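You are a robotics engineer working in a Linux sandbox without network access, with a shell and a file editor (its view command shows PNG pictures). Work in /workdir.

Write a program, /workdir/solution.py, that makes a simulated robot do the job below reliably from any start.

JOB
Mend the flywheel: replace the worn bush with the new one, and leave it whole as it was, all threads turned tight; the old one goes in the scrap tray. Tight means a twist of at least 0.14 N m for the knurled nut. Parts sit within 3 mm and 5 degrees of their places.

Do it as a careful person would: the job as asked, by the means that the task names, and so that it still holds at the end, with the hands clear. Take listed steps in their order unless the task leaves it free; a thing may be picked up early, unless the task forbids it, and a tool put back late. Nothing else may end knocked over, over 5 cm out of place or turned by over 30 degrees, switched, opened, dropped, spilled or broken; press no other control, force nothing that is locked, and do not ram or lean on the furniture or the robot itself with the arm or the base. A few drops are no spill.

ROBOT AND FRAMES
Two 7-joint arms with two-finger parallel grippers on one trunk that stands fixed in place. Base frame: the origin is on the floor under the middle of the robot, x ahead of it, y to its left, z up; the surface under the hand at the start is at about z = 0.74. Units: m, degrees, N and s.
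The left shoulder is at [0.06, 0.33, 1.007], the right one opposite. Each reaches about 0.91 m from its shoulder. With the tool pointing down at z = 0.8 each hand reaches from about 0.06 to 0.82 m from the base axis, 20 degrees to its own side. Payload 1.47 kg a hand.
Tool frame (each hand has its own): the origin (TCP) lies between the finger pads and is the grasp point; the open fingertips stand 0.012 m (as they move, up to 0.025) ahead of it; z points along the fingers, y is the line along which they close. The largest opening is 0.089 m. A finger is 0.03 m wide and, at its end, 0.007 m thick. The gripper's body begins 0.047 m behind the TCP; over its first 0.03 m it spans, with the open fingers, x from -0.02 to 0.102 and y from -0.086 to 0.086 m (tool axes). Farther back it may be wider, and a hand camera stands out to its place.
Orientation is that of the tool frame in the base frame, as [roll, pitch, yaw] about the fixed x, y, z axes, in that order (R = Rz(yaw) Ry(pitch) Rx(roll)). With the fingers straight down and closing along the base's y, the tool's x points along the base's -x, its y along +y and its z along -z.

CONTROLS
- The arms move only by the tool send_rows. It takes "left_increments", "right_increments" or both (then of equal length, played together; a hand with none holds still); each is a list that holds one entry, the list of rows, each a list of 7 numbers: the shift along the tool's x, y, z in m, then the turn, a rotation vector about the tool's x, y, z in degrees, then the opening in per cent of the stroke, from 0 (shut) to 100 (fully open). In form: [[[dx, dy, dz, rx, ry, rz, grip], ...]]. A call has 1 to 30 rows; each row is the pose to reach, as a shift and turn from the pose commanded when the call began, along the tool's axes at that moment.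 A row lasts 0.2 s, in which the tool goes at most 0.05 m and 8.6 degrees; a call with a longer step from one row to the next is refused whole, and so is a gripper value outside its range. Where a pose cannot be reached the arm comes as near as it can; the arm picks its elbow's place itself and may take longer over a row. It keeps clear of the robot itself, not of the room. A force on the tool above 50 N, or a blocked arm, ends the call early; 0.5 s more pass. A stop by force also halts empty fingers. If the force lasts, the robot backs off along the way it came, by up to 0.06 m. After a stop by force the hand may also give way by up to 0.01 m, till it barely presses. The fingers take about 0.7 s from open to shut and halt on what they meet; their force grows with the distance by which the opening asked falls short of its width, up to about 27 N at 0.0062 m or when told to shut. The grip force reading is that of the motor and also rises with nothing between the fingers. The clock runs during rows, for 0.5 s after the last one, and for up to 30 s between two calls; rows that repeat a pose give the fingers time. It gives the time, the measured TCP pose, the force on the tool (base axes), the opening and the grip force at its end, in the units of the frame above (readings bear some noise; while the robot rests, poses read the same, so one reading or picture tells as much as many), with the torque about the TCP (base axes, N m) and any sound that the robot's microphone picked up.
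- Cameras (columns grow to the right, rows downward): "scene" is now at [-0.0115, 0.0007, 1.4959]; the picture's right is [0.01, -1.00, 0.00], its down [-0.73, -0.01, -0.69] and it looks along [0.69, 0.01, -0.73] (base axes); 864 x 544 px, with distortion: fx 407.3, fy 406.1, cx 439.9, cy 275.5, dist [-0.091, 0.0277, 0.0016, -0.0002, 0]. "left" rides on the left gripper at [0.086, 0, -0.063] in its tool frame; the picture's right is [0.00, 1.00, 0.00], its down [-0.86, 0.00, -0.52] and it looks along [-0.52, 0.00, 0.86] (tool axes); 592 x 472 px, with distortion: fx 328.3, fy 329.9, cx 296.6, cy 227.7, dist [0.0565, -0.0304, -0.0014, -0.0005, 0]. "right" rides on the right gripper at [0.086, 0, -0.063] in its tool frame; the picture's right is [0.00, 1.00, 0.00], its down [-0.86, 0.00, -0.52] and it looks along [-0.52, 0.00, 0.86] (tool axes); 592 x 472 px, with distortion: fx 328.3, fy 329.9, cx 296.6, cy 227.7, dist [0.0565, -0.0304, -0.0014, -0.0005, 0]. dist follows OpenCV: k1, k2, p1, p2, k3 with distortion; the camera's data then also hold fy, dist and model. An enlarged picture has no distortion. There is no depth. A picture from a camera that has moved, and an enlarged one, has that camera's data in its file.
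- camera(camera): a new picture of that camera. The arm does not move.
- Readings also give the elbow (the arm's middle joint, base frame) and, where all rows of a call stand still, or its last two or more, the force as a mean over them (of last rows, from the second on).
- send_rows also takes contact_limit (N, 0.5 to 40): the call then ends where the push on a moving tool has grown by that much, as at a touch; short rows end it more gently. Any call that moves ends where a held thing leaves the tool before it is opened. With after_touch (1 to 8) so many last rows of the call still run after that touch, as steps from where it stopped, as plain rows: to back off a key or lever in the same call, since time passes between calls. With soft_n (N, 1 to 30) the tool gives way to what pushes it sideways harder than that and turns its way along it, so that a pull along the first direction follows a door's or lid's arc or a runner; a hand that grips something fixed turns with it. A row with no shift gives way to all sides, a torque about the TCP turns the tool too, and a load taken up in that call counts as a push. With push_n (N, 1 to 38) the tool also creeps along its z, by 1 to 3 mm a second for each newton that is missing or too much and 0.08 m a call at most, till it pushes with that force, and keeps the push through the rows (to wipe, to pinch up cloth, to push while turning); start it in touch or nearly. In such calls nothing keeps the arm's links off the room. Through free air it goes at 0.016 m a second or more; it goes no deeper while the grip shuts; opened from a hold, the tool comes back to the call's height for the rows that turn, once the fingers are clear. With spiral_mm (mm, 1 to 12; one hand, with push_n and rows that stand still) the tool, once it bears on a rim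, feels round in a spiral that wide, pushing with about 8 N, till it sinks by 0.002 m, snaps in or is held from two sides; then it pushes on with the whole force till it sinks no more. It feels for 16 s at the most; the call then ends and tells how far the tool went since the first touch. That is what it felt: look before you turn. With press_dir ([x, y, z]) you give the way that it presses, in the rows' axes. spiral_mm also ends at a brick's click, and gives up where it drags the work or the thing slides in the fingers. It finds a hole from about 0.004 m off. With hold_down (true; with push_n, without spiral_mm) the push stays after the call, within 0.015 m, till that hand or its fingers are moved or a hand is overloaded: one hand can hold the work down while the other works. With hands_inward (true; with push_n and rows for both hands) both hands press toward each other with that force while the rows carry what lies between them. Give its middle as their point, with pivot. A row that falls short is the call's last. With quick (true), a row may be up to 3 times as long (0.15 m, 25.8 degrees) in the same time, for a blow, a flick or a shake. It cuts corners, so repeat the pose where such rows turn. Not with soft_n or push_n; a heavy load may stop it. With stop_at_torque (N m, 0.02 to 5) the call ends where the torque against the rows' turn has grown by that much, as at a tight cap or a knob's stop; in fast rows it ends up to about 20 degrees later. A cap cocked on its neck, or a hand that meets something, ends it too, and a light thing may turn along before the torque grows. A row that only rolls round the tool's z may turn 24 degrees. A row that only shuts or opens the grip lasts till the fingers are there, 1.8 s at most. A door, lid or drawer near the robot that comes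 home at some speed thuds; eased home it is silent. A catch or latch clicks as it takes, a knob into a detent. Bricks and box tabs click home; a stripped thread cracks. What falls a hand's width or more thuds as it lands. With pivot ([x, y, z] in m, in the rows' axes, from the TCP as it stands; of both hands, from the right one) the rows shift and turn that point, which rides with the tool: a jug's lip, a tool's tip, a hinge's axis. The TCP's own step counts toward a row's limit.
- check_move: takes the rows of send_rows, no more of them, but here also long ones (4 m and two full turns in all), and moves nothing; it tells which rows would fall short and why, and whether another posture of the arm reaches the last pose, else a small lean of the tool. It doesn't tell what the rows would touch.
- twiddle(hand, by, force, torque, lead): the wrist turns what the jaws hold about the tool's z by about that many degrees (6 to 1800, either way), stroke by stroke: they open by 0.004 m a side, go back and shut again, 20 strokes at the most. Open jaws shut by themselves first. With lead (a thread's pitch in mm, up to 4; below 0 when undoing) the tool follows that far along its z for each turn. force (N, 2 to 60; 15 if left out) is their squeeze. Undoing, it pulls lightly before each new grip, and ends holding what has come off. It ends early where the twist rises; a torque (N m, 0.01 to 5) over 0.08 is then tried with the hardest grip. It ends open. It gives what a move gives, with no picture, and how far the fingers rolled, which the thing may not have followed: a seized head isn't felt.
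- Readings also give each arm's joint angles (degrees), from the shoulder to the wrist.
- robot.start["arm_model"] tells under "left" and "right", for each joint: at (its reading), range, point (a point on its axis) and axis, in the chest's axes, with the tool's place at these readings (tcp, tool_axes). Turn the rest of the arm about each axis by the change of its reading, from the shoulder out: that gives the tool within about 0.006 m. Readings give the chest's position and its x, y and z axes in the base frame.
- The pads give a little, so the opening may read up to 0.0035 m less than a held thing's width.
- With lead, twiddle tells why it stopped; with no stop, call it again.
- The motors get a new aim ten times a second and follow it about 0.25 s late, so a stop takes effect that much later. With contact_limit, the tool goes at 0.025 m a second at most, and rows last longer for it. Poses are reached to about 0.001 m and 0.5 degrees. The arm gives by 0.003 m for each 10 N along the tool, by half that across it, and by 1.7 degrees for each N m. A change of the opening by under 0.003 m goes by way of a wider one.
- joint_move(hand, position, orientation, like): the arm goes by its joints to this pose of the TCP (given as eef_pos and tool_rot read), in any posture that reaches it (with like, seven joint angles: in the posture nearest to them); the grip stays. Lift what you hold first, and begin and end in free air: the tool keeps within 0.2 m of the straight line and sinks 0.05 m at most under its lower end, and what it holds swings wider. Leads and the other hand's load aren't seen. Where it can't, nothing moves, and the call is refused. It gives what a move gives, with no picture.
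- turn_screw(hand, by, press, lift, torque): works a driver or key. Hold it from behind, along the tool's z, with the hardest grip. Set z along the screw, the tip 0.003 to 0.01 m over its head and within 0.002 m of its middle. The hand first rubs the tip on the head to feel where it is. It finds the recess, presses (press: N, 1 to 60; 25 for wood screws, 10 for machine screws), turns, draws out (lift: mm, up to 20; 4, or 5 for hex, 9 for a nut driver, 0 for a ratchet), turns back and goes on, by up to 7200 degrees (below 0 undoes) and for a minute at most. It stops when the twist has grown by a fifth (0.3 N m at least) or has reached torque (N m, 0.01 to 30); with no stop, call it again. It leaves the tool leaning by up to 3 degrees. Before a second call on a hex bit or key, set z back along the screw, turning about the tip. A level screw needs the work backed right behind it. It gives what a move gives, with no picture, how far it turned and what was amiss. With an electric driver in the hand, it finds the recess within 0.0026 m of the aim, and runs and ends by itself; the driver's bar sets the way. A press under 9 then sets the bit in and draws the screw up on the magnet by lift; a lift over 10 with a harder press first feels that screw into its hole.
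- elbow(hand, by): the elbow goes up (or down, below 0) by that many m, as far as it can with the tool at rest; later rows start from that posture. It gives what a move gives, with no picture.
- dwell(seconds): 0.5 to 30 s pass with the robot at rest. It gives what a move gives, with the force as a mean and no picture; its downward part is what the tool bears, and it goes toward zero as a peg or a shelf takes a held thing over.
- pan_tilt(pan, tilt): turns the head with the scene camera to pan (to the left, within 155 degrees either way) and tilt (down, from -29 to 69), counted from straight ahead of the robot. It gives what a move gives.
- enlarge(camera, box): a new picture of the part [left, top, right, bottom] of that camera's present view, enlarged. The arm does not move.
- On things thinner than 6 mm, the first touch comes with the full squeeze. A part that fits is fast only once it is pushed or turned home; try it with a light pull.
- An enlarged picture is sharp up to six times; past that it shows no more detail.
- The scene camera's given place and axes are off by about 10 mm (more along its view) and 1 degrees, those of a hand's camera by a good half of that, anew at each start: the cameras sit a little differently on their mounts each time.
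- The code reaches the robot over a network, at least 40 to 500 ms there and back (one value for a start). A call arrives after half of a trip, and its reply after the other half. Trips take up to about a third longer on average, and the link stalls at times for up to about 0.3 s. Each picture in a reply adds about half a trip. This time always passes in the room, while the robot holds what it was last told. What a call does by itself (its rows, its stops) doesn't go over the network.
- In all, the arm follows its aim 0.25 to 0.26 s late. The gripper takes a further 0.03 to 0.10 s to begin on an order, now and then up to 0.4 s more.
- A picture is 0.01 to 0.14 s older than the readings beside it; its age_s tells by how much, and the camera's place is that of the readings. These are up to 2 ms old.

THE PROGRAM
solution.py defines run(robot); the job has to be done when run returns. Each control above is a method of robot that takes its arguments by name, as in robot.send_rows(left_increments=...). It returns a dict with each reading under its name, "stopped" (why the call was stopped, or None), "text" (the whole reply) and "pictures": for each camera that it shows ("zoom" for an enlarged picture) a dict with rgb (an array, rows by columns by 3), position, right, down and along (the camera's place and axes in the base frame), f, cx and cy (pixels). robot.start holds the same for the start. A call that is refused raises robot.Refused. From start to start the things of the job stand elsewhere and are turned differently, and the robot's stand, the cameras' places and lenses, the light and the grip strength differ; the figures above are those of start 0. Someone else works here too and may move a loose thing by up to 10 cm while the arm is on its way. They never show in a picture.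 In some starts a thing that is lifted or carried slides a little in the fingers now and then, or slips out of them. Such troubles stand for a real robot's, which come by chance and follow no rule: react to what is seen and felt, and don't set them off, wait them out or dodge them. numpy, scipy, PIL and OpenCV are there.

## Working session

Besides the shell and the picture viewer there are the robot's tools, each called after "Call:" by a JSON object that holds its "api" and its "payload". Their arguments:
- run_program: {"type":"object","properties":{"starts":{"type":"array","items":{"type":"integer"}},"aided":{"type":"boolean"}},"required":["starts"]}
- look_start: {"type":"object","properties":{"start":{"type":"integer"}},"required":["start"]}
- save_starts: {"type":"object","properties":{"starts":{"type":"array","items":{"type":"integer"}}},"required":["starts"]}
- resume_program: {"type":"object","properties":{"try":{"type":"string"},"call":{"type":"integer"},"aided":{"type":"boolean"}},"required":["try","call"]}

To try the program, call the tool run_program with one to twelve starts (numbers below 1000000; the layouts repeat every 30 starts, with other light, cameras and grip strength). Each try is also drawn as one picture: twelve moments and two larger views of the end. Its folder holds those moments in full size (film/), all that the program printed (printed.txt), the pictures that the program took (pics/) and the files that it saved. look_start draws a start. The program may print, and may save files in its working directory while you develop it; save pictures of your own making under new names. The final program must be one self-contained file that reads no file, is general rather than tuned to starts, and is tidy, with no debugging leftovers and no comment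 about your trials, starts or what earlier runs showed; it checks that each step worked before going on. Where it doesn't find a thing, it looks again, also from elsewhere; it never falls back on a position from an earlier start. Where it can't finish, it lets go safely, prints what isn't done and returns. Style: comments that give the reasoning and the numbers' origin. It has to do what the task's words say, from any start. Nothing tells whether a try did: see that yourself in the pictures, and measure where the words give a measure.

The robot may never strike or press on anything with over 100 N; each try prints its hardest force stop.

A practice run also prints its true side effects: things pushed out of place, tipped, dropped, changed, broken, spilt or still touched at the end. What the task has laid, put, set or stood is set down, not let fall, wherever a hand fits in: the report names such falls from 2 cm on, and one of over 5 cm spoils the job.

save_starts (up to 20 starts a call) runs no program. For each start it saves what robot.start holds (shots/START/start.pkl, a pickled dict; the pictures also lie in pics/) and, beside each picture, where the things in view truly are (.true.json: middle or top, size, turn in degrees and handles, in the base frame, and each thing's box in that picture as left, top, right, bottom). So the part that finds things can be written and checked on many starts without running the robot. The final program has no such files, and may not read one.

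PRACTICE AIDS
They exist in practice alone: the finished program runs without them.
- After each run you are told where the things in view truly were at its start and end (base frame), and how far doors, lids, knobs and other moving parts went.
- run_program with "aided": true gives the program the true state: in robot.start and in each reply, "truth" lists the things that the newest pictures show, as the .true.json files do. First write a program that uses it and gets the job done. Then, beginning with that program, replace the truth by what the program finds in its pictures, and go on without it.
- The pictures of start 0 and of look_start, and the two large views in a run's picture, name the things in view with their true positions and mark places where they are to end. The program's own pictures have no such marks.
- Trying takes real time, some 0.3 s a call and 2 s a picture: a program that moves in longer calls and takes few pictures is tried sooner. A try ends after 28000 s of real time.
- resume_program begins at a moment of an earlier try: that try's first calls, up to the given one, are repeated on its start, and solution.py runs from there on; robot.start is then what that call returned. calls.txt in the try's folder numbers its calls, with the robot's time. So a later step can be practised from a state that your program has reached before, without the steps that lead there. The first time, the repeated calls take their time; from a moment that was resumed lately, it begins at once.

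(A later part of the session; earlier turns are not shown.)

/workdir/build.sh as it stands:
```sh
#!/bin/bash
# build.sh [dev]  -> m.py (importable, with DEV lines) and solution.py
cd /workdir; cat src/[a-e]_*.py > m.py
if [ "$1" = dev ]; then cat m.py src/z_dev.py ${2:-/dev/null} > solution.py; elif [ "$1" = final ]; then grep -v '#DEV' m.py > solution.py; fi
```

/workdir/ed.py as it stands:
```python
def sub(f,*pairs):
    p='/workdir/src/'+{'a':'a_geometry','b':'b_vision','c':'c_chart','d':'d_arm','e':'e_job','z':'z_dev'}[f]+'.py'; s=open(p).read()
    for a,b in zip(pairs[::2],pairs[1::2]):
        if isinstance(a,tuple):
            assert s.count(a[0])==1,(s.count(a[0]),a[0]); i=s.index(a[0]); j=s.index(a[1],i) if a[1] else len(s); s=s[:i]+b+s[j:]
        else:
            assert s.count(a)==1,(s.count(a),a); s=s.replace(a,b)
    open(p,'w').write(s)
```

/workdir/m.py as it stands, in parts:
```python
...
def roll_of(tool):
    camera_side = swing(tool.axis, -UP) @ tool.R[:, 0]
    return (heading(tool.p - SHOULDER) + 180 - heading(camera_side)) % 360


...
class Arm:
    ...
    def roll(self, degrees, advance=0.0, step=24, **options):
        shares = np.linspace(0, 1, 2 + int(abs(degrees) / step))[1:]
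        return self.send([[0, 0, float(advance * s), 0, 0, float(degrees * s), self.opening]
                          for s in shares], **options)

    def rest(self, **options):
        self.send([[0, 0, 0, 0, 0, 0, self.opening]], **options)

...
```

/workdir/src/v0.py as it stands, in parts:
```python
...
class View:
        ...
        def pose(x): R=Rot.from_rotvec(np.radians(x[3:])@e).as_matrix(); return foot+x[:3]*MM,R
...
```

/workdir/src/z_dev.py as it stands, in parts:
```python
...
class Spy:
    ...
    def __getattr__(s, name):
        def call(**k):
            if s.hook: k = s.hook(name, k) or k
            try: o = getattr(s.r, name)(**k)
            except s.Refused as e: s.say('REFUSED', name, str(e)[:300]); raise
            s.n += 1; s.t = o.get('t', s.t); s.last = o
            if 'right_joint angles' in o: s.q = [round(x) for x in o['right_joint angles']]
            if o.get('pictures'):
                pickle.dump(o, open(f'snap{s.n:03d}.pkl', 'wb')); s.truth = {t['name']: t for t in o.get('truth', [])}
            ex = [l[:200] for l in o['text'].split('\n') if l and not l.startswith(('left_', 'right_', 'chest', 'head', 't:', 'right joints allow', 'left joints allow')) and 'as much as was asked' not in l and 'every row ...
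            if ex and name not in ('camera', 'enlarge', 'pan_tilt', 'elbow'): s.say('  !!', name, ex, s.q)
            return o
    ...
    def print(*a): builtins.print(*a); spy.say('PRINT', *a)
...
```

```bash
cd /workdir; grep -vE "option|turned -310|cal view" runs/022_start0/log.txt | cut -c1-190 | head -90
```

```text
[4 6.9] sightings [(array([0.633, 0.011, 0.74 ]), 0.68), (array([ 0.724, -0.052,  0.74 ]), 0.29), (array([0.605, 0.046, 0.74 ]), 0.27)]
[4 6.9] brass [0.612 0.133 0.74 ] 0.79
[18 43.8]   !! send_rows ['stopped in row 3 (right hand): the held thing left the tool; the commanded pose is now the measured one'] [15, 54, 27, 54, -23, 76, -141]
[18 43.8] brass [0.612 0.133 0.74 ] 0.79
[20 46.4] brass [0.612 0.133 0.74 ] 0.79
[26 59.9] sightings [(array([0.639, 0.016, 0.74 ]), 0.68), (array([ 0.73 , -0.047,  0.74 ]), 0.3), (array([ 0.707, -0.01 ,  0.74 ]), 0.26)]
[26 59.9] brass [0.619 0.139 0.74 ] 0.8
[42 100.7] felt 0.7398 [-0.8  0.5  0.7]
[43 101.8] calibrated [ 3.15 -0.6   2.16 -0.1   0.07  0.08  1.26  3.58 -0.04] [ 0.6671 -0.0031  0.7398] [0.78, 0.8, 0.76, 0.78, 0.79, 0.81]
[43 101.8] brass [0.647 0.119 0.74 ] 0.8
[43 101.8] STEP park knurled nut
[85 184.3] turned -311 False 0.0 [0.2 0.  0.5] 6.46
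[96 203.9]   !! send_rows ['stopped in row 13 (right hand): the held thing left the tool; the commanded pose is now the measured one'] [2, 29, 33, 112, -22, 46, -121]
[96 203.9] PRINT knurled nut: it slipped out of the fingers
[105 219.2] hunt knurled nut [0.587  0.0051 0.747 ] tilt 179.0 q 0.73 ERR [ 0.   0.1 -1. ] true tilt 180
[112 244.3] hunt knurled nut [0.5872 0.0047 0.7471] tilt 178.5 q 0.58 ERR [ 0.2 -0.3 -0.9] true tilt 180
[112 244.3] STEP park knurled nut
[116 260.0] confirm knurled nut [0.5881 0.0053 0.747 ] tilt 179.1 q 0.67 ERR [ 1.1  0.3 -1. ] true tilt 180
[123 273.7]   !! send_rows ['stopped in row 17 (right hand): the held thing left the tool; the commanded pose is now the measured one'] [57, 25, -17, 119, -76, 29, 52]
[123 273.7] PRINT knurled nut: it slipped out of the fingers
[133 294.5] hunt knurled nut [ 0.4773 -0.1294  0.7468] tilt 0.5 q 0.79 ERR [ 0.3 -0.4 -1.2] true tilt 0
[140 319.6] hunt knurled nut [ 0.477  -0.1291  0.7471] tilt 0.3 q 0.86 ERR [ 0.  -0.1 -0.9] true tilt 0
[140 319.6] STEP park clutch ring
[141 319.6]   !! check_move ['right hand would fall short: row 14, 15, 16 (row 14: joint 7 at its end (1 is at the shoulder); short by 0.001 m and 30.0 degrees; another posture of the arm re
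[151 348.4] taken 0.0
[153 353.0] down [ 0.0001 -0.0007  0.0034] [ 1.2  0.  -0.3]
[156 356.3] confirm clutch ring [ 0.5093 -0.0212  0.7438] tilt 1.0 q 0.85 ERR [-0.7 -0.2 -0.2] true tilt 0
[156 356.3] STEP park wheel
[166 374.5]   !! send_rows ['stopped in row 15 (right hand): the held thing left the tool; the commanded pose is now the measured one'] [32, 35, 18, 94, -13, 53, -140]
[166 374.5] PRINT wheel: it slipped out of the fingers
[175 389.4] hunt wheel [0.521  0.087  0.7557] tilt 0.2 q 0.66 ERR [-0.  -0.  -0.3] true tilt 0
[182 425.6] hunt wheel [0.5209 0.0869 0.7554] tilt 0.3 q 0.61 ERR [-0.1 -0.1 -0.6] true tilt 0
[182 425.6] STEP scrap worn bush
[197 475.1] tray [0.7746 0.0044 0.7398] [0.7671 0.0019 0.7398] 0.5802185535430908
[201 482.0] down [-0.0001  0.0002  0.0047] [0.3 0.2 0.5]
[204 485.3] confirm worn bush [0.7666 0.002  0.7613] tilt 0.1 q 0.82 ERR [ 0.6 -0.   0.3] true tilt 0
[204 485.3] STEP fit_on new bush
[208 493.1] confirm new bush [0.6475 0.1215 0.7573] tilt 0.4 q 0.85 ERR [-0.5 -0.5  0.3] true tilt 0
[215 503.9] hold new bush [ 0.6681 -0.0031  0.8645] tilt 0.2 q 0.82 ERR [ 0.1 -0.1 -0.5] true tilt 0 slid [-1.3  0.1  1. ]
[220 515.2] slide [ 0.2  0.3 -1. ]
[223 519.0] seat new bush [ 0.6681 -0.0037  0.7991] tilt 0.6 q 0.64 ERR [ 1.1 -0.7 -2.9] true tilt 0 [ 0.9 -0.7 -2.2] [-0.3  0.5 -0.1]
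[223 519.0] STEP fit_on wheel
[227 523.3] confirm wheel [0.5211 0.0869 0.7554] tilt 0.7 q 0.64 ERR [ 0.1 -0.1 -0.6] true tilt 0
[234 534.7] hold wheel [ 0.6671 -0.0029  0.862 ] tilt 0.8 q 0.64 ERR [ 1.1  0.1 -1. ] true tilt 0 slid [-0.4 -0.1  0.9]
[239 545.8] slide [ 0.9 -0.9 -0.9]
[242 550.3] seat wheel [ 0.6673 -0.0042  0.803 ] tilt 0.4 q 0.61 ERR [ 0.3 -0.2 -1. ] true tilt 0 [ 0.2 -1.2 -0.8] [-0.4  0.  -0.2]
[242 550.3] STEP fit_on clutch ring
[246 554.4] confirm clutch ring [ 0.5093 -0.0213  0.7438] tilt 0.8 q 0.83 ERR [-0.7 -0.3 -0.2] true tilt 0
[254 566.9] hold clutch ring [ 0.6673 -0.0038  0.851 ] tilt 0.6 q 0.68 ERR [ 0.3  0.2 -1. ] true tilt 0 slid [-0.9  0.1  0.9]
[258 574.1] slide [ 0.6  0.2 -0.8]
[261 577.5] seat clutch ring [ 0.6677 -0.0031  0.8231] tilt 2.4 q 0.78 ERR [ 0.7 -0.1 -0.9] true tilt 0 [ 0.8 -0.1 -0.7] [-0.3 -2.4 -0.1]
[261 577.5] STEP fit_on knurled nut
[265 582.4] confirm knurled nut [ 0.4774 -0.129   0.747 ] tilt 0.3 q 0.91 ERR [ 0.4  0.  -1. ] true tilt 0
[272 594.5] hold knurled nut [ 0.6672 -0.0036  0.8555] tilt 0.5 q 0.59 ERR [ 0.2 -0.6 -0.5] true tilt 1 slid [ 0.6  0.2 -0.2]
[276 600.1] slide [ 0.2  0.5 -1. ]
[277 603.2] turned 295 False -0.02 [ 1.1  1.5 -3.9] 7.08
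[282 613.0] turned 309 False 0.03 [0.  1.  0.7] 6.0
[287 623.1] turned 310 False 0.03 [-2.7  1.3  0.6] 4.93
[292 633.1] turned 310 False 0.0 [-0.3  1.4  0.2] 3.85
[297 643.1] turned 310 False 0.04 [2.2 2.7 0.4] 2.77
[302 652.5] turned 310 False 0.03 [-6.1 -1.2 -0.1] 1.7
[307 667.1]   !! send_rows ['stopped in row 29 (right hand): the torque grew by the amount asked; the commanded pose is now the measured one'] [42, 55, -27, 56, 23, 73, 145]
[307 667.1] turned 309 True -0.17 [0.3 0.5 0.7] 0.62
[312 673.5] turned 3 False 0.2 [ 0.1  0.  -0.4] 0.61
[315 675.7] twist 0.1675
[316 676.5] turned 3 False 0.23 [ 0.4 -1.1  0.4] 0.6
[319 678.7] twist 0.17500000000000002
[320 679.5] turned 3 False 0.24 [-2.7 -0.7  0.6] 0.59
[323 681.7] twist 0.22249999999999998
[324 682.5] turned 3 False 0.18 [-3.  -0.5  0.2] 0.58
[327 684.7] twist 0.1725
[328 685.5] turned 3 False 0.06 [-0.7  0.4  0.5] 0.57
[328 685.5] twist 0.06
[329 686.2] turned 3 False 0.04 [-0.4 -0.6  0.4] 0.56
[329 686.2] twist 0.04
[330 687.0] turned 3 False 0.01 [ 1.9  1.2 -1.3] 0.55
[330 687.0] twist 0.01
[331 687.7] turned 2 False 0.18 [0.9 2.2 0.9] 0.54
[334 690.0] twist 0.1825
[335 690.7] turned 3 False 0.21 [ 1.   2.4 -0.1] 0.53
[338 693.0] twist 0.22
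[339 693.7] turned 3 False 0.34 [ 1.   2.4 -0.2] 0.52
[342 696.0] twist 0.3325
[345 699.5] seat knurled nut [ 0.6665 -0.004   0.8344] tilt 1.9 q 0.66 ERR [-0.5 -1.  -1.6] true tilt 0 [-0.9 -1.1 -1.4] [-0.7  1.8 -0. ]
[345 699.5] STEP inspect worn bush
[348 706.3] tray [0.7671 0.0019 0.7398] [0.7846 0.0044 0.7398] 0.44997039437294006
[349 706.3] confirm worn bush [0.7666 0.0016 0.7613] tilt 0.5 q 0.16 ERR [ 0.6 -0.4  0.3] true tilt 0
[349 706.3] PRINT worn bush: it is not where it was expected
[358 720.9] hunt worn bush [0.7665 0.0018 0.7605] tilt 0.2 q 0.58 ERR [ 0.5 -0.2 -0.5] true tilt 0
[358 720.9] STEP inspect worn bush
```

```bash
cd /workdir; grep -vE "option|turned -310|cal view|turned 3[01]" runs/022_start8/log.txt | cut -c1-190 | head -120
```

```text
[4 7.3] sightings [(array([ 0.612, -0.106,  0.74 ]), 0.75), (array([0.447, 0.334, 0.74 ]), 0.29), (array([0.676, 0.067, 0.74 ]), 0.29)]
[4 7.3] brass [ 0.5   -0.184  0.74 ] 0.82
[18 49.2]   !! send_rows ['stopped in row 3 (right hand): the held thing left the tool; the commanded pose is now the measured one'] [-2, 33, 31, 91, -19, 61, -139]
[18 49.2] brass [ 0.5   -0.184  0.74 ] 0.82
[18 49.2] brass [ 0.475 -0.409  0.74 ] 0.15
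[20 55.5] brass [ 0.5   -0.184  0.74 ] 0.82
[26 72.9] sightings [(array([ 0.612, -0.102,  0.74 ]), 0.74), (array([0.439, 0.28 , 0.74 ]), 0.46), (array([0.535, 0.272, 0.74 ]), 0.42)]
[26 72.9] brass [ 0.499 -0.181  0.74 ] 0.83
[41 119.0] felt 0.7396 [0.1 0.  0.5]
[42 120.4] calibrated [ 7.5  -3.84  6.98 -0.23 -0.27  0.54  2.52  6.75 -0.49] [ 0.6174 -0.1032  0.7396] [0.81, 0.76, 0.75, 0.79, 0.71, 0.76]
[42 120.4] brass [ 0.505 -0.181  0.74 ] 0.83
[42 120.4] STEP park knurled nut
[63 169.7] turned -311 False 0.0 [ 2.5  2.8 -0.4] 3.23
[70 184.4] turned -311 False -0.03 [0.4 0.2 0. ] 4.31
[96 237.4]   !! send_rows ['stopped in row 10 (right hand): the held thing left the tool; the commanded pose is now the measured one'] [4, 23, 30, 114, -16, 46, -135]
[96 237.4] PRINT knurled nut: it slipped out of the fingers
[105 254.9] hunt knurled nut [ 0.5754 -0.0826  0.8107] tilt 0.8 q 0.84 ERR [-0.6 -1.6 -0.3] true tilt 0
[112 282.0] hunt knurled nut [ 0.5762 -0.0817  0.8108] tilt 0.8 q 0.73 ERR [ 0.2 -0.7 -0.2] true tilt 0
[112 282.0] STEP park knurled nut
[113 282.0]   !! check_move ['right hand would fall short: row 14, 15, 16 (row 14: joint 7 at its end (1 is at the shoulder); short by 0.0 m and 11.0 degrees; another posture of the arm reac
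[117 295.5] confirm knurled nut [ 0.5758 -0.0817  0.8108] tilt 0.2 q 0.56 ERR [-0.2 -0.7 -0.2] true tilt 0
[122 304.7]   !! check_move ['right hand would fall short: row 14 (row 14: joint 7 at its end (1 is at the shoulder); short by 0.0 m and 6.0 degrees; another posture of the arm reaches the l
[125 311.9] taken 0.0
[127 318.0] down [ 0.0002 -0.0001  0.0005] [ 0.1 -0.4  0.3]
[130 321.9] confirm knurled nut [ 0.4705 -0.0404  0.7476] tilt 1.0 q 0.89 ERR [-0.5 -0.4 -0.4] true tilt 0
[130 321.9] STEP park clutch ring
[141 342.6] taken 0.0
[143 348.9] down [-0.0001 -0.0003 -0.0002] [ 0.1 -0.2  0.2]
[146 352.8] confirm clutch ring [ 0.4201 -0.1306  0.7436] tilt 0.8 q 0.83 ERR [ 0.1 -0.6 -0.4] true tilt 0
[146 352.8] STEP park wheel
[156 374.3] taken 0.0
[158 381.0] down [-0.0001 -0.0004  0.0001] [-0.5 -0.1 -6.3]
[161 384.8] confirm wheel [ 0.3897 -0.2705  0.7556] tilt 0.4 q 0.60 ERR [-0.3 -0.5 -0.4] true tilt 0
[161 384.8] STEP scrap worn bush
[174 416.0]   !! send_rows ['heard: thud', 'stopped in row 9 (right hand): the held thing left the tool; the commanded pose is now the measured one'] [20, 41, 20, 77, -14, 65, -90]
[174 416.0] PRINT worn bush: it slipped out of the fingers
[183 435.0] hunt worn bush [ 0.6225 -0.0372  0.7564] tilt 0.3 q 0.76 ERR [-1.5 -0.2 -0.6] true tilt 0
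[190 462.2] hunt worn bush [ 0.6239 -0.0369  0.7563] tilt 0.3 q 0.80 ERR [-0.1  0.1 -0.7] true tilt 0
[190 462.2] STEP park worn bush
[194 477.7] confirm worn bush [ 0.6239 -0.0374  0.7563] tilt 0.7 q 0.73 ERR [-0.1 -0.4 -0.7] true tilt 0
[201 491.5] taken 0.0
[203 497.9] down [ 0.0008  0.0008 -0.0008] [-0.2  0.3  0.8]
[206 501.8] confirm worn bush [ 0.6007 -0.2589  0.7571] tilt 0.7 q 0.77 ERR [0.7 0.1 0.1] true tilt 0
[206 501.8] STEP scrap worn bush
[214 515.8] confirm worn bush [ 0.6009 -0.2592  0.7571] tilt 0.5 q 0.75 ERR [ 0.9 -0.2  0.1] true tilt 0
[221 530.3] tray [0.5796 0.079  0.74  ] [0.5871 0.079  0.74  ] 0.8584961891174316
[225 539.5] down [ 0.      0.0003 -0.0005] [ 0.5 -0.1  0.4]
[228 543.3] confirm worn bush [0.5864 0.0795 0.7615] tilt 0.7 q 0.74 ERR [ 0.4 -0.5  0.5] true tilt 0
[228 543.3] STEP fit_on new bush
[232 549.7] confirm new bush [ 0.5059 -0.1809  0.7571] tilt 0.6 q 0.82 ERR [-0.1 -0.9  0.1] true tilt 0
[239 562.5] hold new bush [ 0.6176 -0.1032  0.8639] tilt 0.0 q 0.85 ERR [ 0.6 -1.2 -1.1] true tilt 0 slid [-0.6 -0.2  1.3]
[243 572.5] slide [ 0.1 -0.3 20.6]
[244 575.3] slide [ 0.2 -0.3  5. ]
[245 577.3] slide [-0.  -0.3 -1. ]
[248 581.2] seat new bush [ 0.6178 -0.103   0.8008] tilt 0.3 q 0.69 ERR [ 0.8  0.  -1.2] true tilt 0 [ 0.3  0.3 -0.3] [0.2 0.2 0.3]
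[248 581.2] STEP fit_on wheel
[252 588.0] confirm wheel [ 0.3897 -0.2705  0.7555] tilt 0.7 q 0.60 ERR [-0.3 -0.5 -0.5] true tilt 0
[259 602.5] hold wheel [ 0.6188 -0.1042  0.8601] tilt 0.0 q 0.65 ERR [ 1.8 -1.2 -1.9] true tilt 0 slid [-1.  -0.3  1.6]
[263 614.0] slide [ 0.  -0.3 -1.7]
[266 618.6] seat wheel [ 0.6185 -0.1038  0.8004] tilt 0.2 q 0.62 ERR [ 2.5 -0.8 -3.6] true tilt 0 [ 1.1 -0.7 -3.2] [-0.2 -0.1 -0. ]
[266 618.6] PRINT wheel: it is not seen in its seat
[275 636.5] hunt wheel [ 0.6166 -0.1031  0.8033] tilt 0.2 q 0.66 ERR [ 0.6 -0.1 -0.7] true tilt 0
[275 636.5] STEP park wheel
[276 636.5]   !! check_move ['right hand would fall short: row 14, 15, 16 (row 14: joint 7 at its end (1 is at the shoulder); short by 0.0 m and 12.0 degrees; another posture of the arm reac
[286 682.2] taken 0.0
[288 688.8] down [-0.0009 -0.0001 -0.0002] [-0.3 -0.1 -5.9]
[291 692.7] confirm wheel [ 0.4793 -0.26    0.7556] tilt 0.4 q 0.59 ERR [ 0.3 -0.  -0.4] true tilt 0
[291 692.7] STEP fit_on wheel
[295 697.2] confirm wheel [ 0.479  -0.26    0.7555] tilt 0.3 q 0.58 ERR [ 0.   0.  -0.5] true tilt 0
[302 711.1] hold wheel [ 0.6188 -0.1047  0.8625] tilt 0.6 q 0.67 ERR [ 0.8 -0.7 -1.5] true tilt 0 slid [-1.4 -0.3  1.4]
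[307 724.0] slide [ 0.6  0.1 -1.3]
[310 728.7] seat wheel [ 0.6182 -0.1038  0.8008] tilt 0.3 q 0.68 ERR [ 1.2 -1.8 -3.2] true tilt 0 [ 0.8 -0.6 -2.8] [-0.2 -0.2  0.2]
[310 728.7] PRINT wheel: it is not seen in its seat
[319 747.3] hunt wheel [ 0.6172 -0.1024  0.8033] tilt 0.2 q 0.66 ERR [ 0.2 -0.4 -0.7] true tilt 0
[319 747.3] STEP park wheel
[320 747.3]   !! check_move ['right hand would fall short: row 14, 15, 16 (row 14: joint 7 at its end (1 is at the shoulder); short by 0.0 m and 12.0 degrees; another posture of the arm reac
[330 790.5] taken 0.0
[332 797.0] down [ 0.0009 -0.0003 -0.0004] [-0.6 -0.3 -5.8]
[335 800.9] confirm wheel [ 0.4813 -0.2605  0.7556] tilt 0.2 q 0.59 ERR [ 0.3 -0.5 -0.4] true tilt 0
[335 800.9] STEP fit_on wheel
[339 805.3] confirm wheel [ 0.4814 -0.2606  0.7555] tilt 0.3 q 0.59 ERR [ 0.4 -0.6 -0.5] true tilt 0
[345 819.2]   !! send_rows ['stops so far: 1, the hardest at 63 N', 'stopped in row 13 (right hand): the force on the tool passed its limit at 63 N (the readings are from after the stop); th
[345 819.2] PRINT wheel: stopped in row 13 (right hand): the force on the tool passed its limit at 63 N (the readings are from after the stop); the commanded pose is now the measured one
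[346 821.2]   !! send_rows ['stops so far: 1, the hardest at 63 N'] [-1, 23, 24, 99, -12, 64, -110]
[348 824.7]   !! send_rows ['stops so far: 1, the hardest at 63 N'] [-14, 6, 23, 137, -4, 38, -138]
[349 824.7] taken 0.0
[350 828.2]   !! send_rows ['stops so far: 1, the hardest at 63 N'] [-13, 10, 22, 138, -7, 32, -135]
[351 830.0]   !! send_rows ['stops so far: 1, the hardest at 63 N'] [-14, 8, 23, 138, -5, 36, -137]
[353 835.6]   !! send_rows ['stops so far: 1, the hardest at 63 N'] [20, 31, 36, 106, -24, 50, -127]
[354 835.6] taken 0.0
[355 839.1]   !! send_rows ['stops so far: 1, the hardest at 63 N'] [22, 35, 34, 106, -26, 47, -126]
[356 840.9]   !! send_rows ['stops so far: 1, the hardest at 63 N'] [21, 33, 36, 106, -25, 49, -126]
[360 850.1]   !! send_rows ['stops so far: 1, the hardest at 63 N'] [9, 34, -7, 94, 5, 52, -151]
[361 850.1] taken 0.0
[362 853.2]   !! send_rows ['stops so far: 1, the hardest at 63 N'] [8, 37, -7, 95, 5, 49, -150]
[363 854.6]   !! send_rows ['stops so far: 1, the hardest at 63 N'] [8, 37, -7, 95, 5, 48, -150]
[363 854.6] down [-0.0009 -0.0001  0.0113] [-0.4  1.4 -3.9]
[364 855.9]   !! send_rows ['stops so far: 1, the hardest at 63 N'] [8, 37, -6, 95, 5, 48, -150]
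[365 858.6]   !! send_rows ['stops so far: 1, the hardest at 63 N'] [8, 32, -6, 93, 4, 55, -150]
[366 858.6] confirm wheel [ 0.6542 -0.298   0.7556] tilt 0.8 q 0.55 ERR [ 0.2 -0.  -0.4] true tilt 0
[366 858.6] STEP fit_on wheel
[368 861.0]   !! send_rows ['stops so far: 1, the hardest at 63 N'] [8, 32, -6, 93, 4, 55, -150]
[369 862.8]   !! send_rows ['stops so far: 1, the hardest at 63 N'] [9, 32, -7, 96, 5, 52, -145]
[370 862.8] confirm wheel [ 0.6545 -0.298   0.7555] tilt 0.5 q 0.58 ERR [ 0.5  0.  -0.5] true tilt 0
[371 867.1]   !! send_rows ['stops so far: 1, the hardest at 63 N'] [8, 36, -6, 97, 5, 46, -146]
[372 868.8]   !! send_rows ['stops so far: 1, the hardest at 63 N'] [8, 37, -6, 96, 5, 47, -146]
[373 870.6]   !! send_rows ['stops so far: 1, the hardest at 63 N'] [8, 38, -6, 96, 5, 47, -146]
[374 872.6]   !! send_rows ['stops so far: 1, the hardest at 63 N'] [8, 36, -6, 96, 4, 49, -145]
[376 876.8]   !! send_rows ['stops so far: 1, the hardest at 63 N'] [27, 30, -7, 90, 4, 61, -100]
[377 876.8] hold wheel [ 0.6188 -0.105   0.862 ] tilt 0.5 q 0.68 ERR [ 0.8 -1.  -2. ] true tilt 0 slid [-1.1 -0.2  1.3]
[378 879.0]   !! send_rows ['stops so far: 1, the hardest at 63 N'] [27, 30, -7, 90, 4, 61, -99]
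[379 880.4]   !! send_rows ['stops so far: 1, the hardest at 63 N'] [27, 30, -7, 90, 4, 61, -100]
[380 881.8]   !! send_rows ['stops so far: 1, the hardest at 63 N'] [27, 30, -7, 89, 4, 62, -100]
[381 888.6]   !! send_rows ['stops so far: 1, the hardest at 63 N'] [28, 34, -8, 93, 6, 54, -101]
[382 889.7]   !! send_rows ['stops so far: 1, the hardest at 63 N'] [29, 34, -8, 93, 6, 53, -101]
[382 889.7] slide [-0.4 -0.1 -1.1]
[383 892.2]   !! send_rows ['stops so far: 1, the hardest at 63 N'] [28, 34, -8, 93, 6, 53, -101]
[384 894.8]   !! send_rows ['stops so far: 1, the hardest at 63 N'] [28, 30, -8, 90, 5, 60, -100]
[385 894.8] seat wheel [ 0.6175 -0.1041  0.8011] tilt 0.4 q 0.66 ERR [ 1.5 -2.1 -2.9] true tilt 0 [ 0.1 -1.  -2.5] [-0.4 -0.   0.2]
[385 894.8] STEP fit_on clutch ring
```

```bash
cd /workdir; sed -i "s/'right joints allow', /'stops so far', 'right joints allow', /" src/z_dev.py; grep -E "^\[3(3[5-9]|4[0-9]) " runs/022_start8/log.txt | cut -c1-420; grep -E "^ *(17|18|34[3-6])[ .:]" runs/022_start8/calls.txt | cut -c1-1500
```

```text
[335 800.9] confirm wheel [ 0.4813 -0.2605  0.7556] tilt 0.2 q 0.59 ERR [ 0.3 -0.5 -0.4] true tilt 0
[335 800.9] STEP fit_on wheel
[335 800.9] option 0.3 roll 40 lean 0 spare 0.297
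[339 805.3] confirm wheel [ 0.4814 -0.2606  0.7555] tilt 0.3 q 0.59 ERR [ 0.4 -0.6 -0.5] true tilt 0
[343 815.5] option 1.2 roll 68 lean 0 spare 0.119
[345 819.2]   !! send_rows ['stops so far: 1, the hardest at 63 N', 'stopped in row 13 (right hand): the force on the tool passed its limit at 63 N (the readings are from after the stop); the commanded pose is now the measured one'] [-1, 25, 23, 99, -13, 63, -110]
[345 819.2] PRINT wheel: stopped in row 13 (right hand): the force on the tool passed its limit at 63 N (the readings are from after the stop); the commanded pose is now the measured one
[346 821.2]   !! send_rows ['stops so far: 1, the hardest at 63 N'] [-1, 23, 24, 99, -12, 64, -110]
[346 821.2] option 0.1 roll 39 lean 0 spare 0.299
[348 824.7]   !! send_rows ['stops so far: 1, the hardest at 63 N'] [-14, 6, 23, 137, -4, 38, -138]
[349 824.7] taken 0.0
17 47.7 s send_rows
18 49.2 s send_rows
343 815.5 s send_rows
344 815.9 s check_move
345 819.2 s send_rows
346 821.2 s send_rows
```

View /workdir/runs/022_start8/film.png

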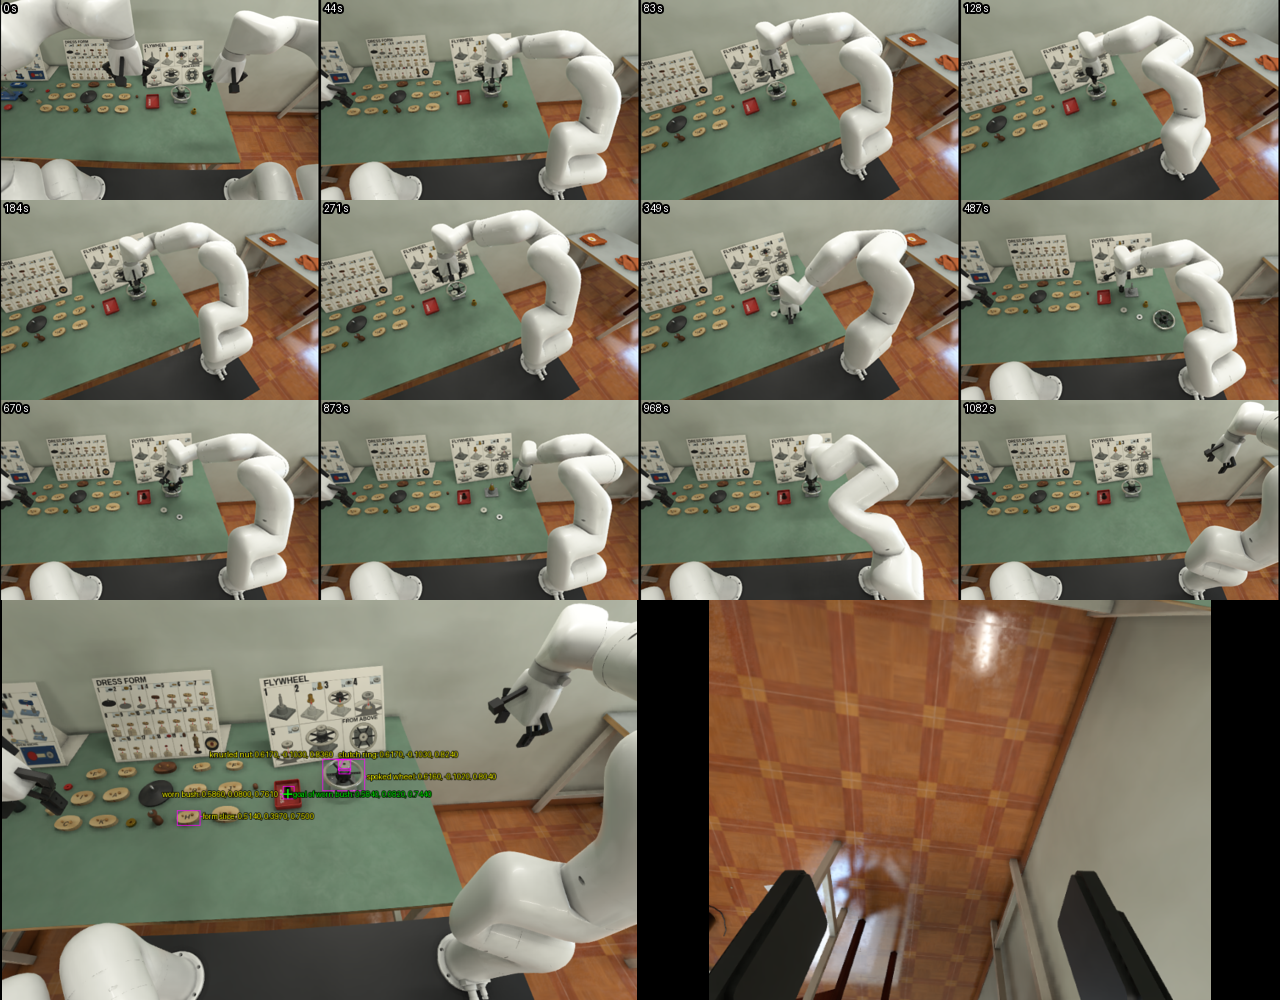

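```bash
cd /workdir; cat > src/x_peek.py <<'EOF'
def EXTRA(job):
    r=job.robot; a=job.arm
    print('tcp',a.pose.p.round(4), r.start['right_tool_rot'], a.gap, a.force)
    o=r.camera(camera='right')
    for t in o.get('truth',[]): print(t['name'],t.get('centre'),t.get('tilt'))
    r.enlarge(camera='scene', box=[216,136,648,408])
EOF
./build.sh dev src/x_peek.py
```

```text
(no output)
```

Call:
{"api": "resume_program", "payload": {"try": "022_start8", "call": 345, "aided": true}}

```text
start 8: the program ran to its end; ended at 819 s after 0 calls; force stops 1, the hardest at 63 N; side effects: bw wheel is still touched; picture: runs/023_start8/film.png
truly, at the start (base frame, m): new bush middle [0.506, -0.18, 0.757], turned 37.0 degrees; spoked wheel middle [0.617, -0.103, 0.804], turned -90.0 degrees; clutch ring middle [0.617, -0.103, 0.824], turned -90.0 degrees; knurled nut middle [0.617, -0.103, 0.836], turned -90.0 degrees; scrap top [0.584, 0.082, 0.744], turned 4.0 degrees; form slice middle [0.519, 0.277, 0.75], turned -94.0 degrees; scrap tray middle [0.584, 0.082, 0.751], turned 4.0 degrees
truly, at the end (base frame, m): new bush middle [0.617, -0.103, 0.802], turned -16.0 degrees; spoked wheel middle [0.575, -0.158, 0.845], turned -76.0 degrees; clutch ring middle [0.42, -0.13, 0.744], turned -89.0 degrees; knurled nut middle [0.471, -0.04, 0.748], turned 83.0 degrees; worn bush middle [0.586, 0.08, 0.761], turned -49.0 degrees; scrap top [0.584, 0.082, 0.744], turned 4.0 degrees; flywheel leaflet middle [0.841, -0.061, 0.873], turned -82.0 degrees; scrap tray middle [0.584, 0.082, 0.751], turned 4.0 degrees; finial middle [0.627, 0.192, 0.751], turned -90.0 degrees; form slice middle [0.514, 0.397, 0.75], turned -85.0 degrees
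FAIL KeyError('right')
```

```bash
cd /workdir; python - <<'EOF'
from ed import sub
sub('z',"s.r = robot; s.start = robot.start;","s.r = robot; s.start = robot.start if 'right' in robot.start.get('pictures',{}) else {**robot.dwell(seconds=0.5), 'pictures': robot.camera(camera='right')['pictures']};")
EOF
cat > src/x_twist.py <<'EOF'
def EXTRA(job):
    r=job.robot; a=job.arm; a.opening=0
    for k in range(14):
        a.roll(3); tw=[a.twist]
        for _ in range(3): a.rest(); tw.append(a.twist)
        g=r.last['right_gripper_force']
        o=r.camera(camera='right'); T={t['name']:t for t in o['truth']}
        if not k: print(T['knurled nut'])
        print(round(roll_of(a.pose),1), tw, round(np.mean(tw[1:]),2), a.gap, g, [(n[:7],T[n].get('turn')) for n in ('knurled nut','clutch ring') if n in T])
        if np.mean(tw)>0.42: break
EOF
./build.sh dev src/x_twist.py
```

```text
(no output)
```

Call:
{"api": "resume_program", "payload": {"try": "022_start0", "call": 311, "aided": true}}

```text
start 0: the program ran to its end; ended at 709 s after 57 calls; force stops 0; side effects: bw nut is still touched; picture: runs/024_start0/film.png
truly, at the start (base frame, m): new bush middle [0.648, 0.122, 0.757], turned 49.0 degrees; spoked wheel middle [0.667, -0.003, 0.804], turned -90.0 degrees; clutch ring middle [0.667, -0.003, 0.824], turned -90.0 degrees; knurled nut middle [0.667, -0.003, 0.836], turned -90.0 degrees; form slice middle [0.569, 0.377, 0.75], turned -94.0 degrees; finial middle [0.677, 0.292, 0.751], turned -90.0 degrees; form slice middle [0.674, 0.377, 0.75], turned -87.0 degrees; form slice middle [0.564, 0.497, 0.75], turned -85.0 degrees
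truly, at the end (base frame, m): new bush middle [0.667, -0.003, 0.802], turned 29.0 degrees; spoked wheel middle [0.667, -0.004, 0.804], turned -90.0 degrees; clutch ring middle [0.667, -0.003, 0.824], turned -50.0 degrees; knurled nut middle [0.667, -0.003, 0.836], turned -136.0 degrees; worn bush middle [0.766, 0.002, 0.761], turned -165.0 degrees; scrap top [0.771, 0.003, 0.744], turned 91.0 degrees; scrap tray middle [0.771, 0.003, 0.751], turned 91.0 degrees; flywheel leaflet middle [0.932, 0.055, 0.873], turned -90.0 degrees; finial middle [0.677, 0.292, 0.751], turned -90.0 degrees; form slice middle [0.674, 0.377, 0.75], turned -87.0 degrees; form slice middle [0.569, 0.377, 0.75], turned -94.0 degrees; form slice middle [0.786, 0.377, 0.75], turned -95.0 degrees; form slice middle [0.564, 0.497, 0.75], turned -85.0 degrees
{'name': 'knurled nut', 'centre': [0.667, -0.003, 0.836], 'size': [0.04, 0.04, 0.016], 'yaw': -124.0, 'tilt': 0, 'foot_top_z': [0.828, 0.844]}
123.0 [0.2, 0.16, 0.1, 0.12] 0.13 0.0401 26.9 [('knurled', None), ('clutch ', None)]
125.8 [0.19, 0.17, 0.19, 0.17] 0.18 0.0401 27.0 [('knurled', None), ('clutch ', None)]
128.8 [0.21, 0.25, 0.22, 0.19] 0.22 0.0401 26.5 [('knurled', None), ('clutch ', None)]
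132.0 [0.21, 0.16, 0.18, 0.14] 0.16 0.0401 27.1 [('knurled', None), ('clutch ', None)]
135.2 [0.11, 0.09, 0.04, 0.07] 0.07 0.0397 27.0 [('knurled', None), ('clutch ', None)]
138.2 [0.05, 0.07, 0.04, 0.07] 0.06 0.0392 27.1 [('knurled', None), ('clutch ', None)]
141.6 [0.03, -0.07, -0.03, -0.06] -0.05 0.0387 26.4 [('knurled', None), ('clutch ', None)]
143.8 [0.23, 0.21, 0.19, 0.23] 0.21 0.0387 27.4 [('knurled', None), ('clutch ', None)]
147.1 [0.23, 0.22, 0.22, 0.26] 0.23 0.0387 26.7 [('knurled', None), ('clutch ', None)]
149.6 [0.38, 0.33, 0.3, 0.43] 0.35 0.0383 26.7 [('knurled', None), ('clutch ', None)]
152.4 [0.53, 0.5, 0.53, 0.5] 0.51 0.0388 26.8 [('knurled', None), ('clutch ', None)]
```

```bash
cd /workdir; for s in 29 4 13; do echo == $s; grep -B3 -A4 "PRINT.*: it" runs/022_start$s/log.txt | grep -v option | cut -c1-170; done; grep -h '!!' runs/022_start{9,13,29,4}/log.txt | grep -v "torque grew" | cut -c1-170;  grep -h "cal view" runs/022_*/log.txt | awk '{print $NF}' | sort -n | head -5 | xargs
```

```text
== 29
[155 308.2] STEP fit_on wheel
[159 314.3] confirm wheel [ 0.4375 -0.2327  0.756 ] tilt 1.3 q 0.19 ERR [32.5 40.3 -0. ] true tilt 0
[159 314.3] PRINT wheel: it is not where it was expected
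[168 330.8] hunt wheel [ 0.4054 -0.2726  0.7552] tilt 0.4 q 0.61 ERR [ 0.4  0.4 -0.8] true tilt 0
[175 368.8] hunt wheel [ 0.4053 -0.2728  0.7551] tilt 0.3 q 0.60 ERR [ 0.3  0.2 -0.9] true tilt 0
[175 368.8] STEP fit_on wheel
== 4
[169 322.5] STEP fit_on wheel
[173 328.2] confirm wheel [ 0.4545 -0.003   0.7557] tilt 1.7 q 0.24 ERR [-24.5 -37.   -0.3] true tilt 0
[173 328.2] PRINT wheel: it is not where it was expected
[182 344.3] hunt wheel [0.4792 0.0349 0.7559] tilt 0.4 q 0.65 ERR [ 0.2  0.9 -0.1] true tilt 0
[189 381.1] hunt wheel [0.4797 0.0346 0.7558] tilt 0.5 q 0.62 ERR [ 0.7  0.6 -0.2] true tilt 0
[189 381.1] STEP fit_on wheel
== 13
[148 353.3] STEP fit_on new bush
[152 359.0] confirm new bush [ 0.7284 -0.1159  0.7569] tilt 1.0 q 0.10 ERR [-53.6 -92.9  -0.1] true tilt 0
[152 359.0] PRINT new bush: it is not where it was expected
[161 380.9] hunt new bush [ 0.7821 -0.0225  0.7562] tilt 0.2 q 0.86 ERR [ 0.1  0.5 -0.8] true tilt 0
[168 410.3] hunt new bush [ 0.7821 -0.0227  0.7571] tilt 0.1 q 0.87 ERR [0.1 0.3 0.1] true tilt 0
[168 410.3] STEP fit_on new bush
--
[179 443.0] hold new bush [ 0.6665 -0.1522  0.8664] tilt 0.0 q 0.70 ERR [-0.5 -0.2 -0.6] true tilt 0 slid [ 0.5 -0.1 -0.1]
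[184 457.0] slide [0.3 0.3 0.2]
[187 461.6] seat new bush [ 0.6679 -0.1536  0.7981] tilt 0.9 q 0.71 ERR [ 0.9 -0.6 -3.9] true tilt 0 [ 1.2 -0.6 -3.1] [ 0.9 -0.1 -0. ]
[187 461.6] PRINT new bush: it is not seen in its seat
[196 482.2] hunt new bush [ 0.6672 -0.1524  0.8011] tilt 0.2 q 0.80 ERR [ 0.2  0.6 -0.9] true tilt 0
[196 482.2] STEP park new bush
[197 482.2]   !! check_move ['right hand would fall short: row 14, 15, 16 (row 14: joint 7 at its end (1 is at the shoulder); short by 0.0 m and 13.0 degrees; another pos
[197 482.2]   !! check_move ['right hand would fall short: row 14, 15, 16 (row 14: joint 7 at its end (1 is at the shoulder); short by 0.0 m and 13.0 degrees; another pos
[18 45.2]   !! send_rows ['stopped in row 3 (right hand): the held thing left the tool; the commanded pose is now the measured one'] [-6, 36, 24, 84, -16, 63, -141]
[190 381.1]   !! check_move ['right hand would fall short: row 14, 15, 16 (row 14: joint 7 at its end (1 is at the shoulder); short by 0.001 m and 10.0 degrees; another p
0.18 0.26 0.27 0.34 0.7
```

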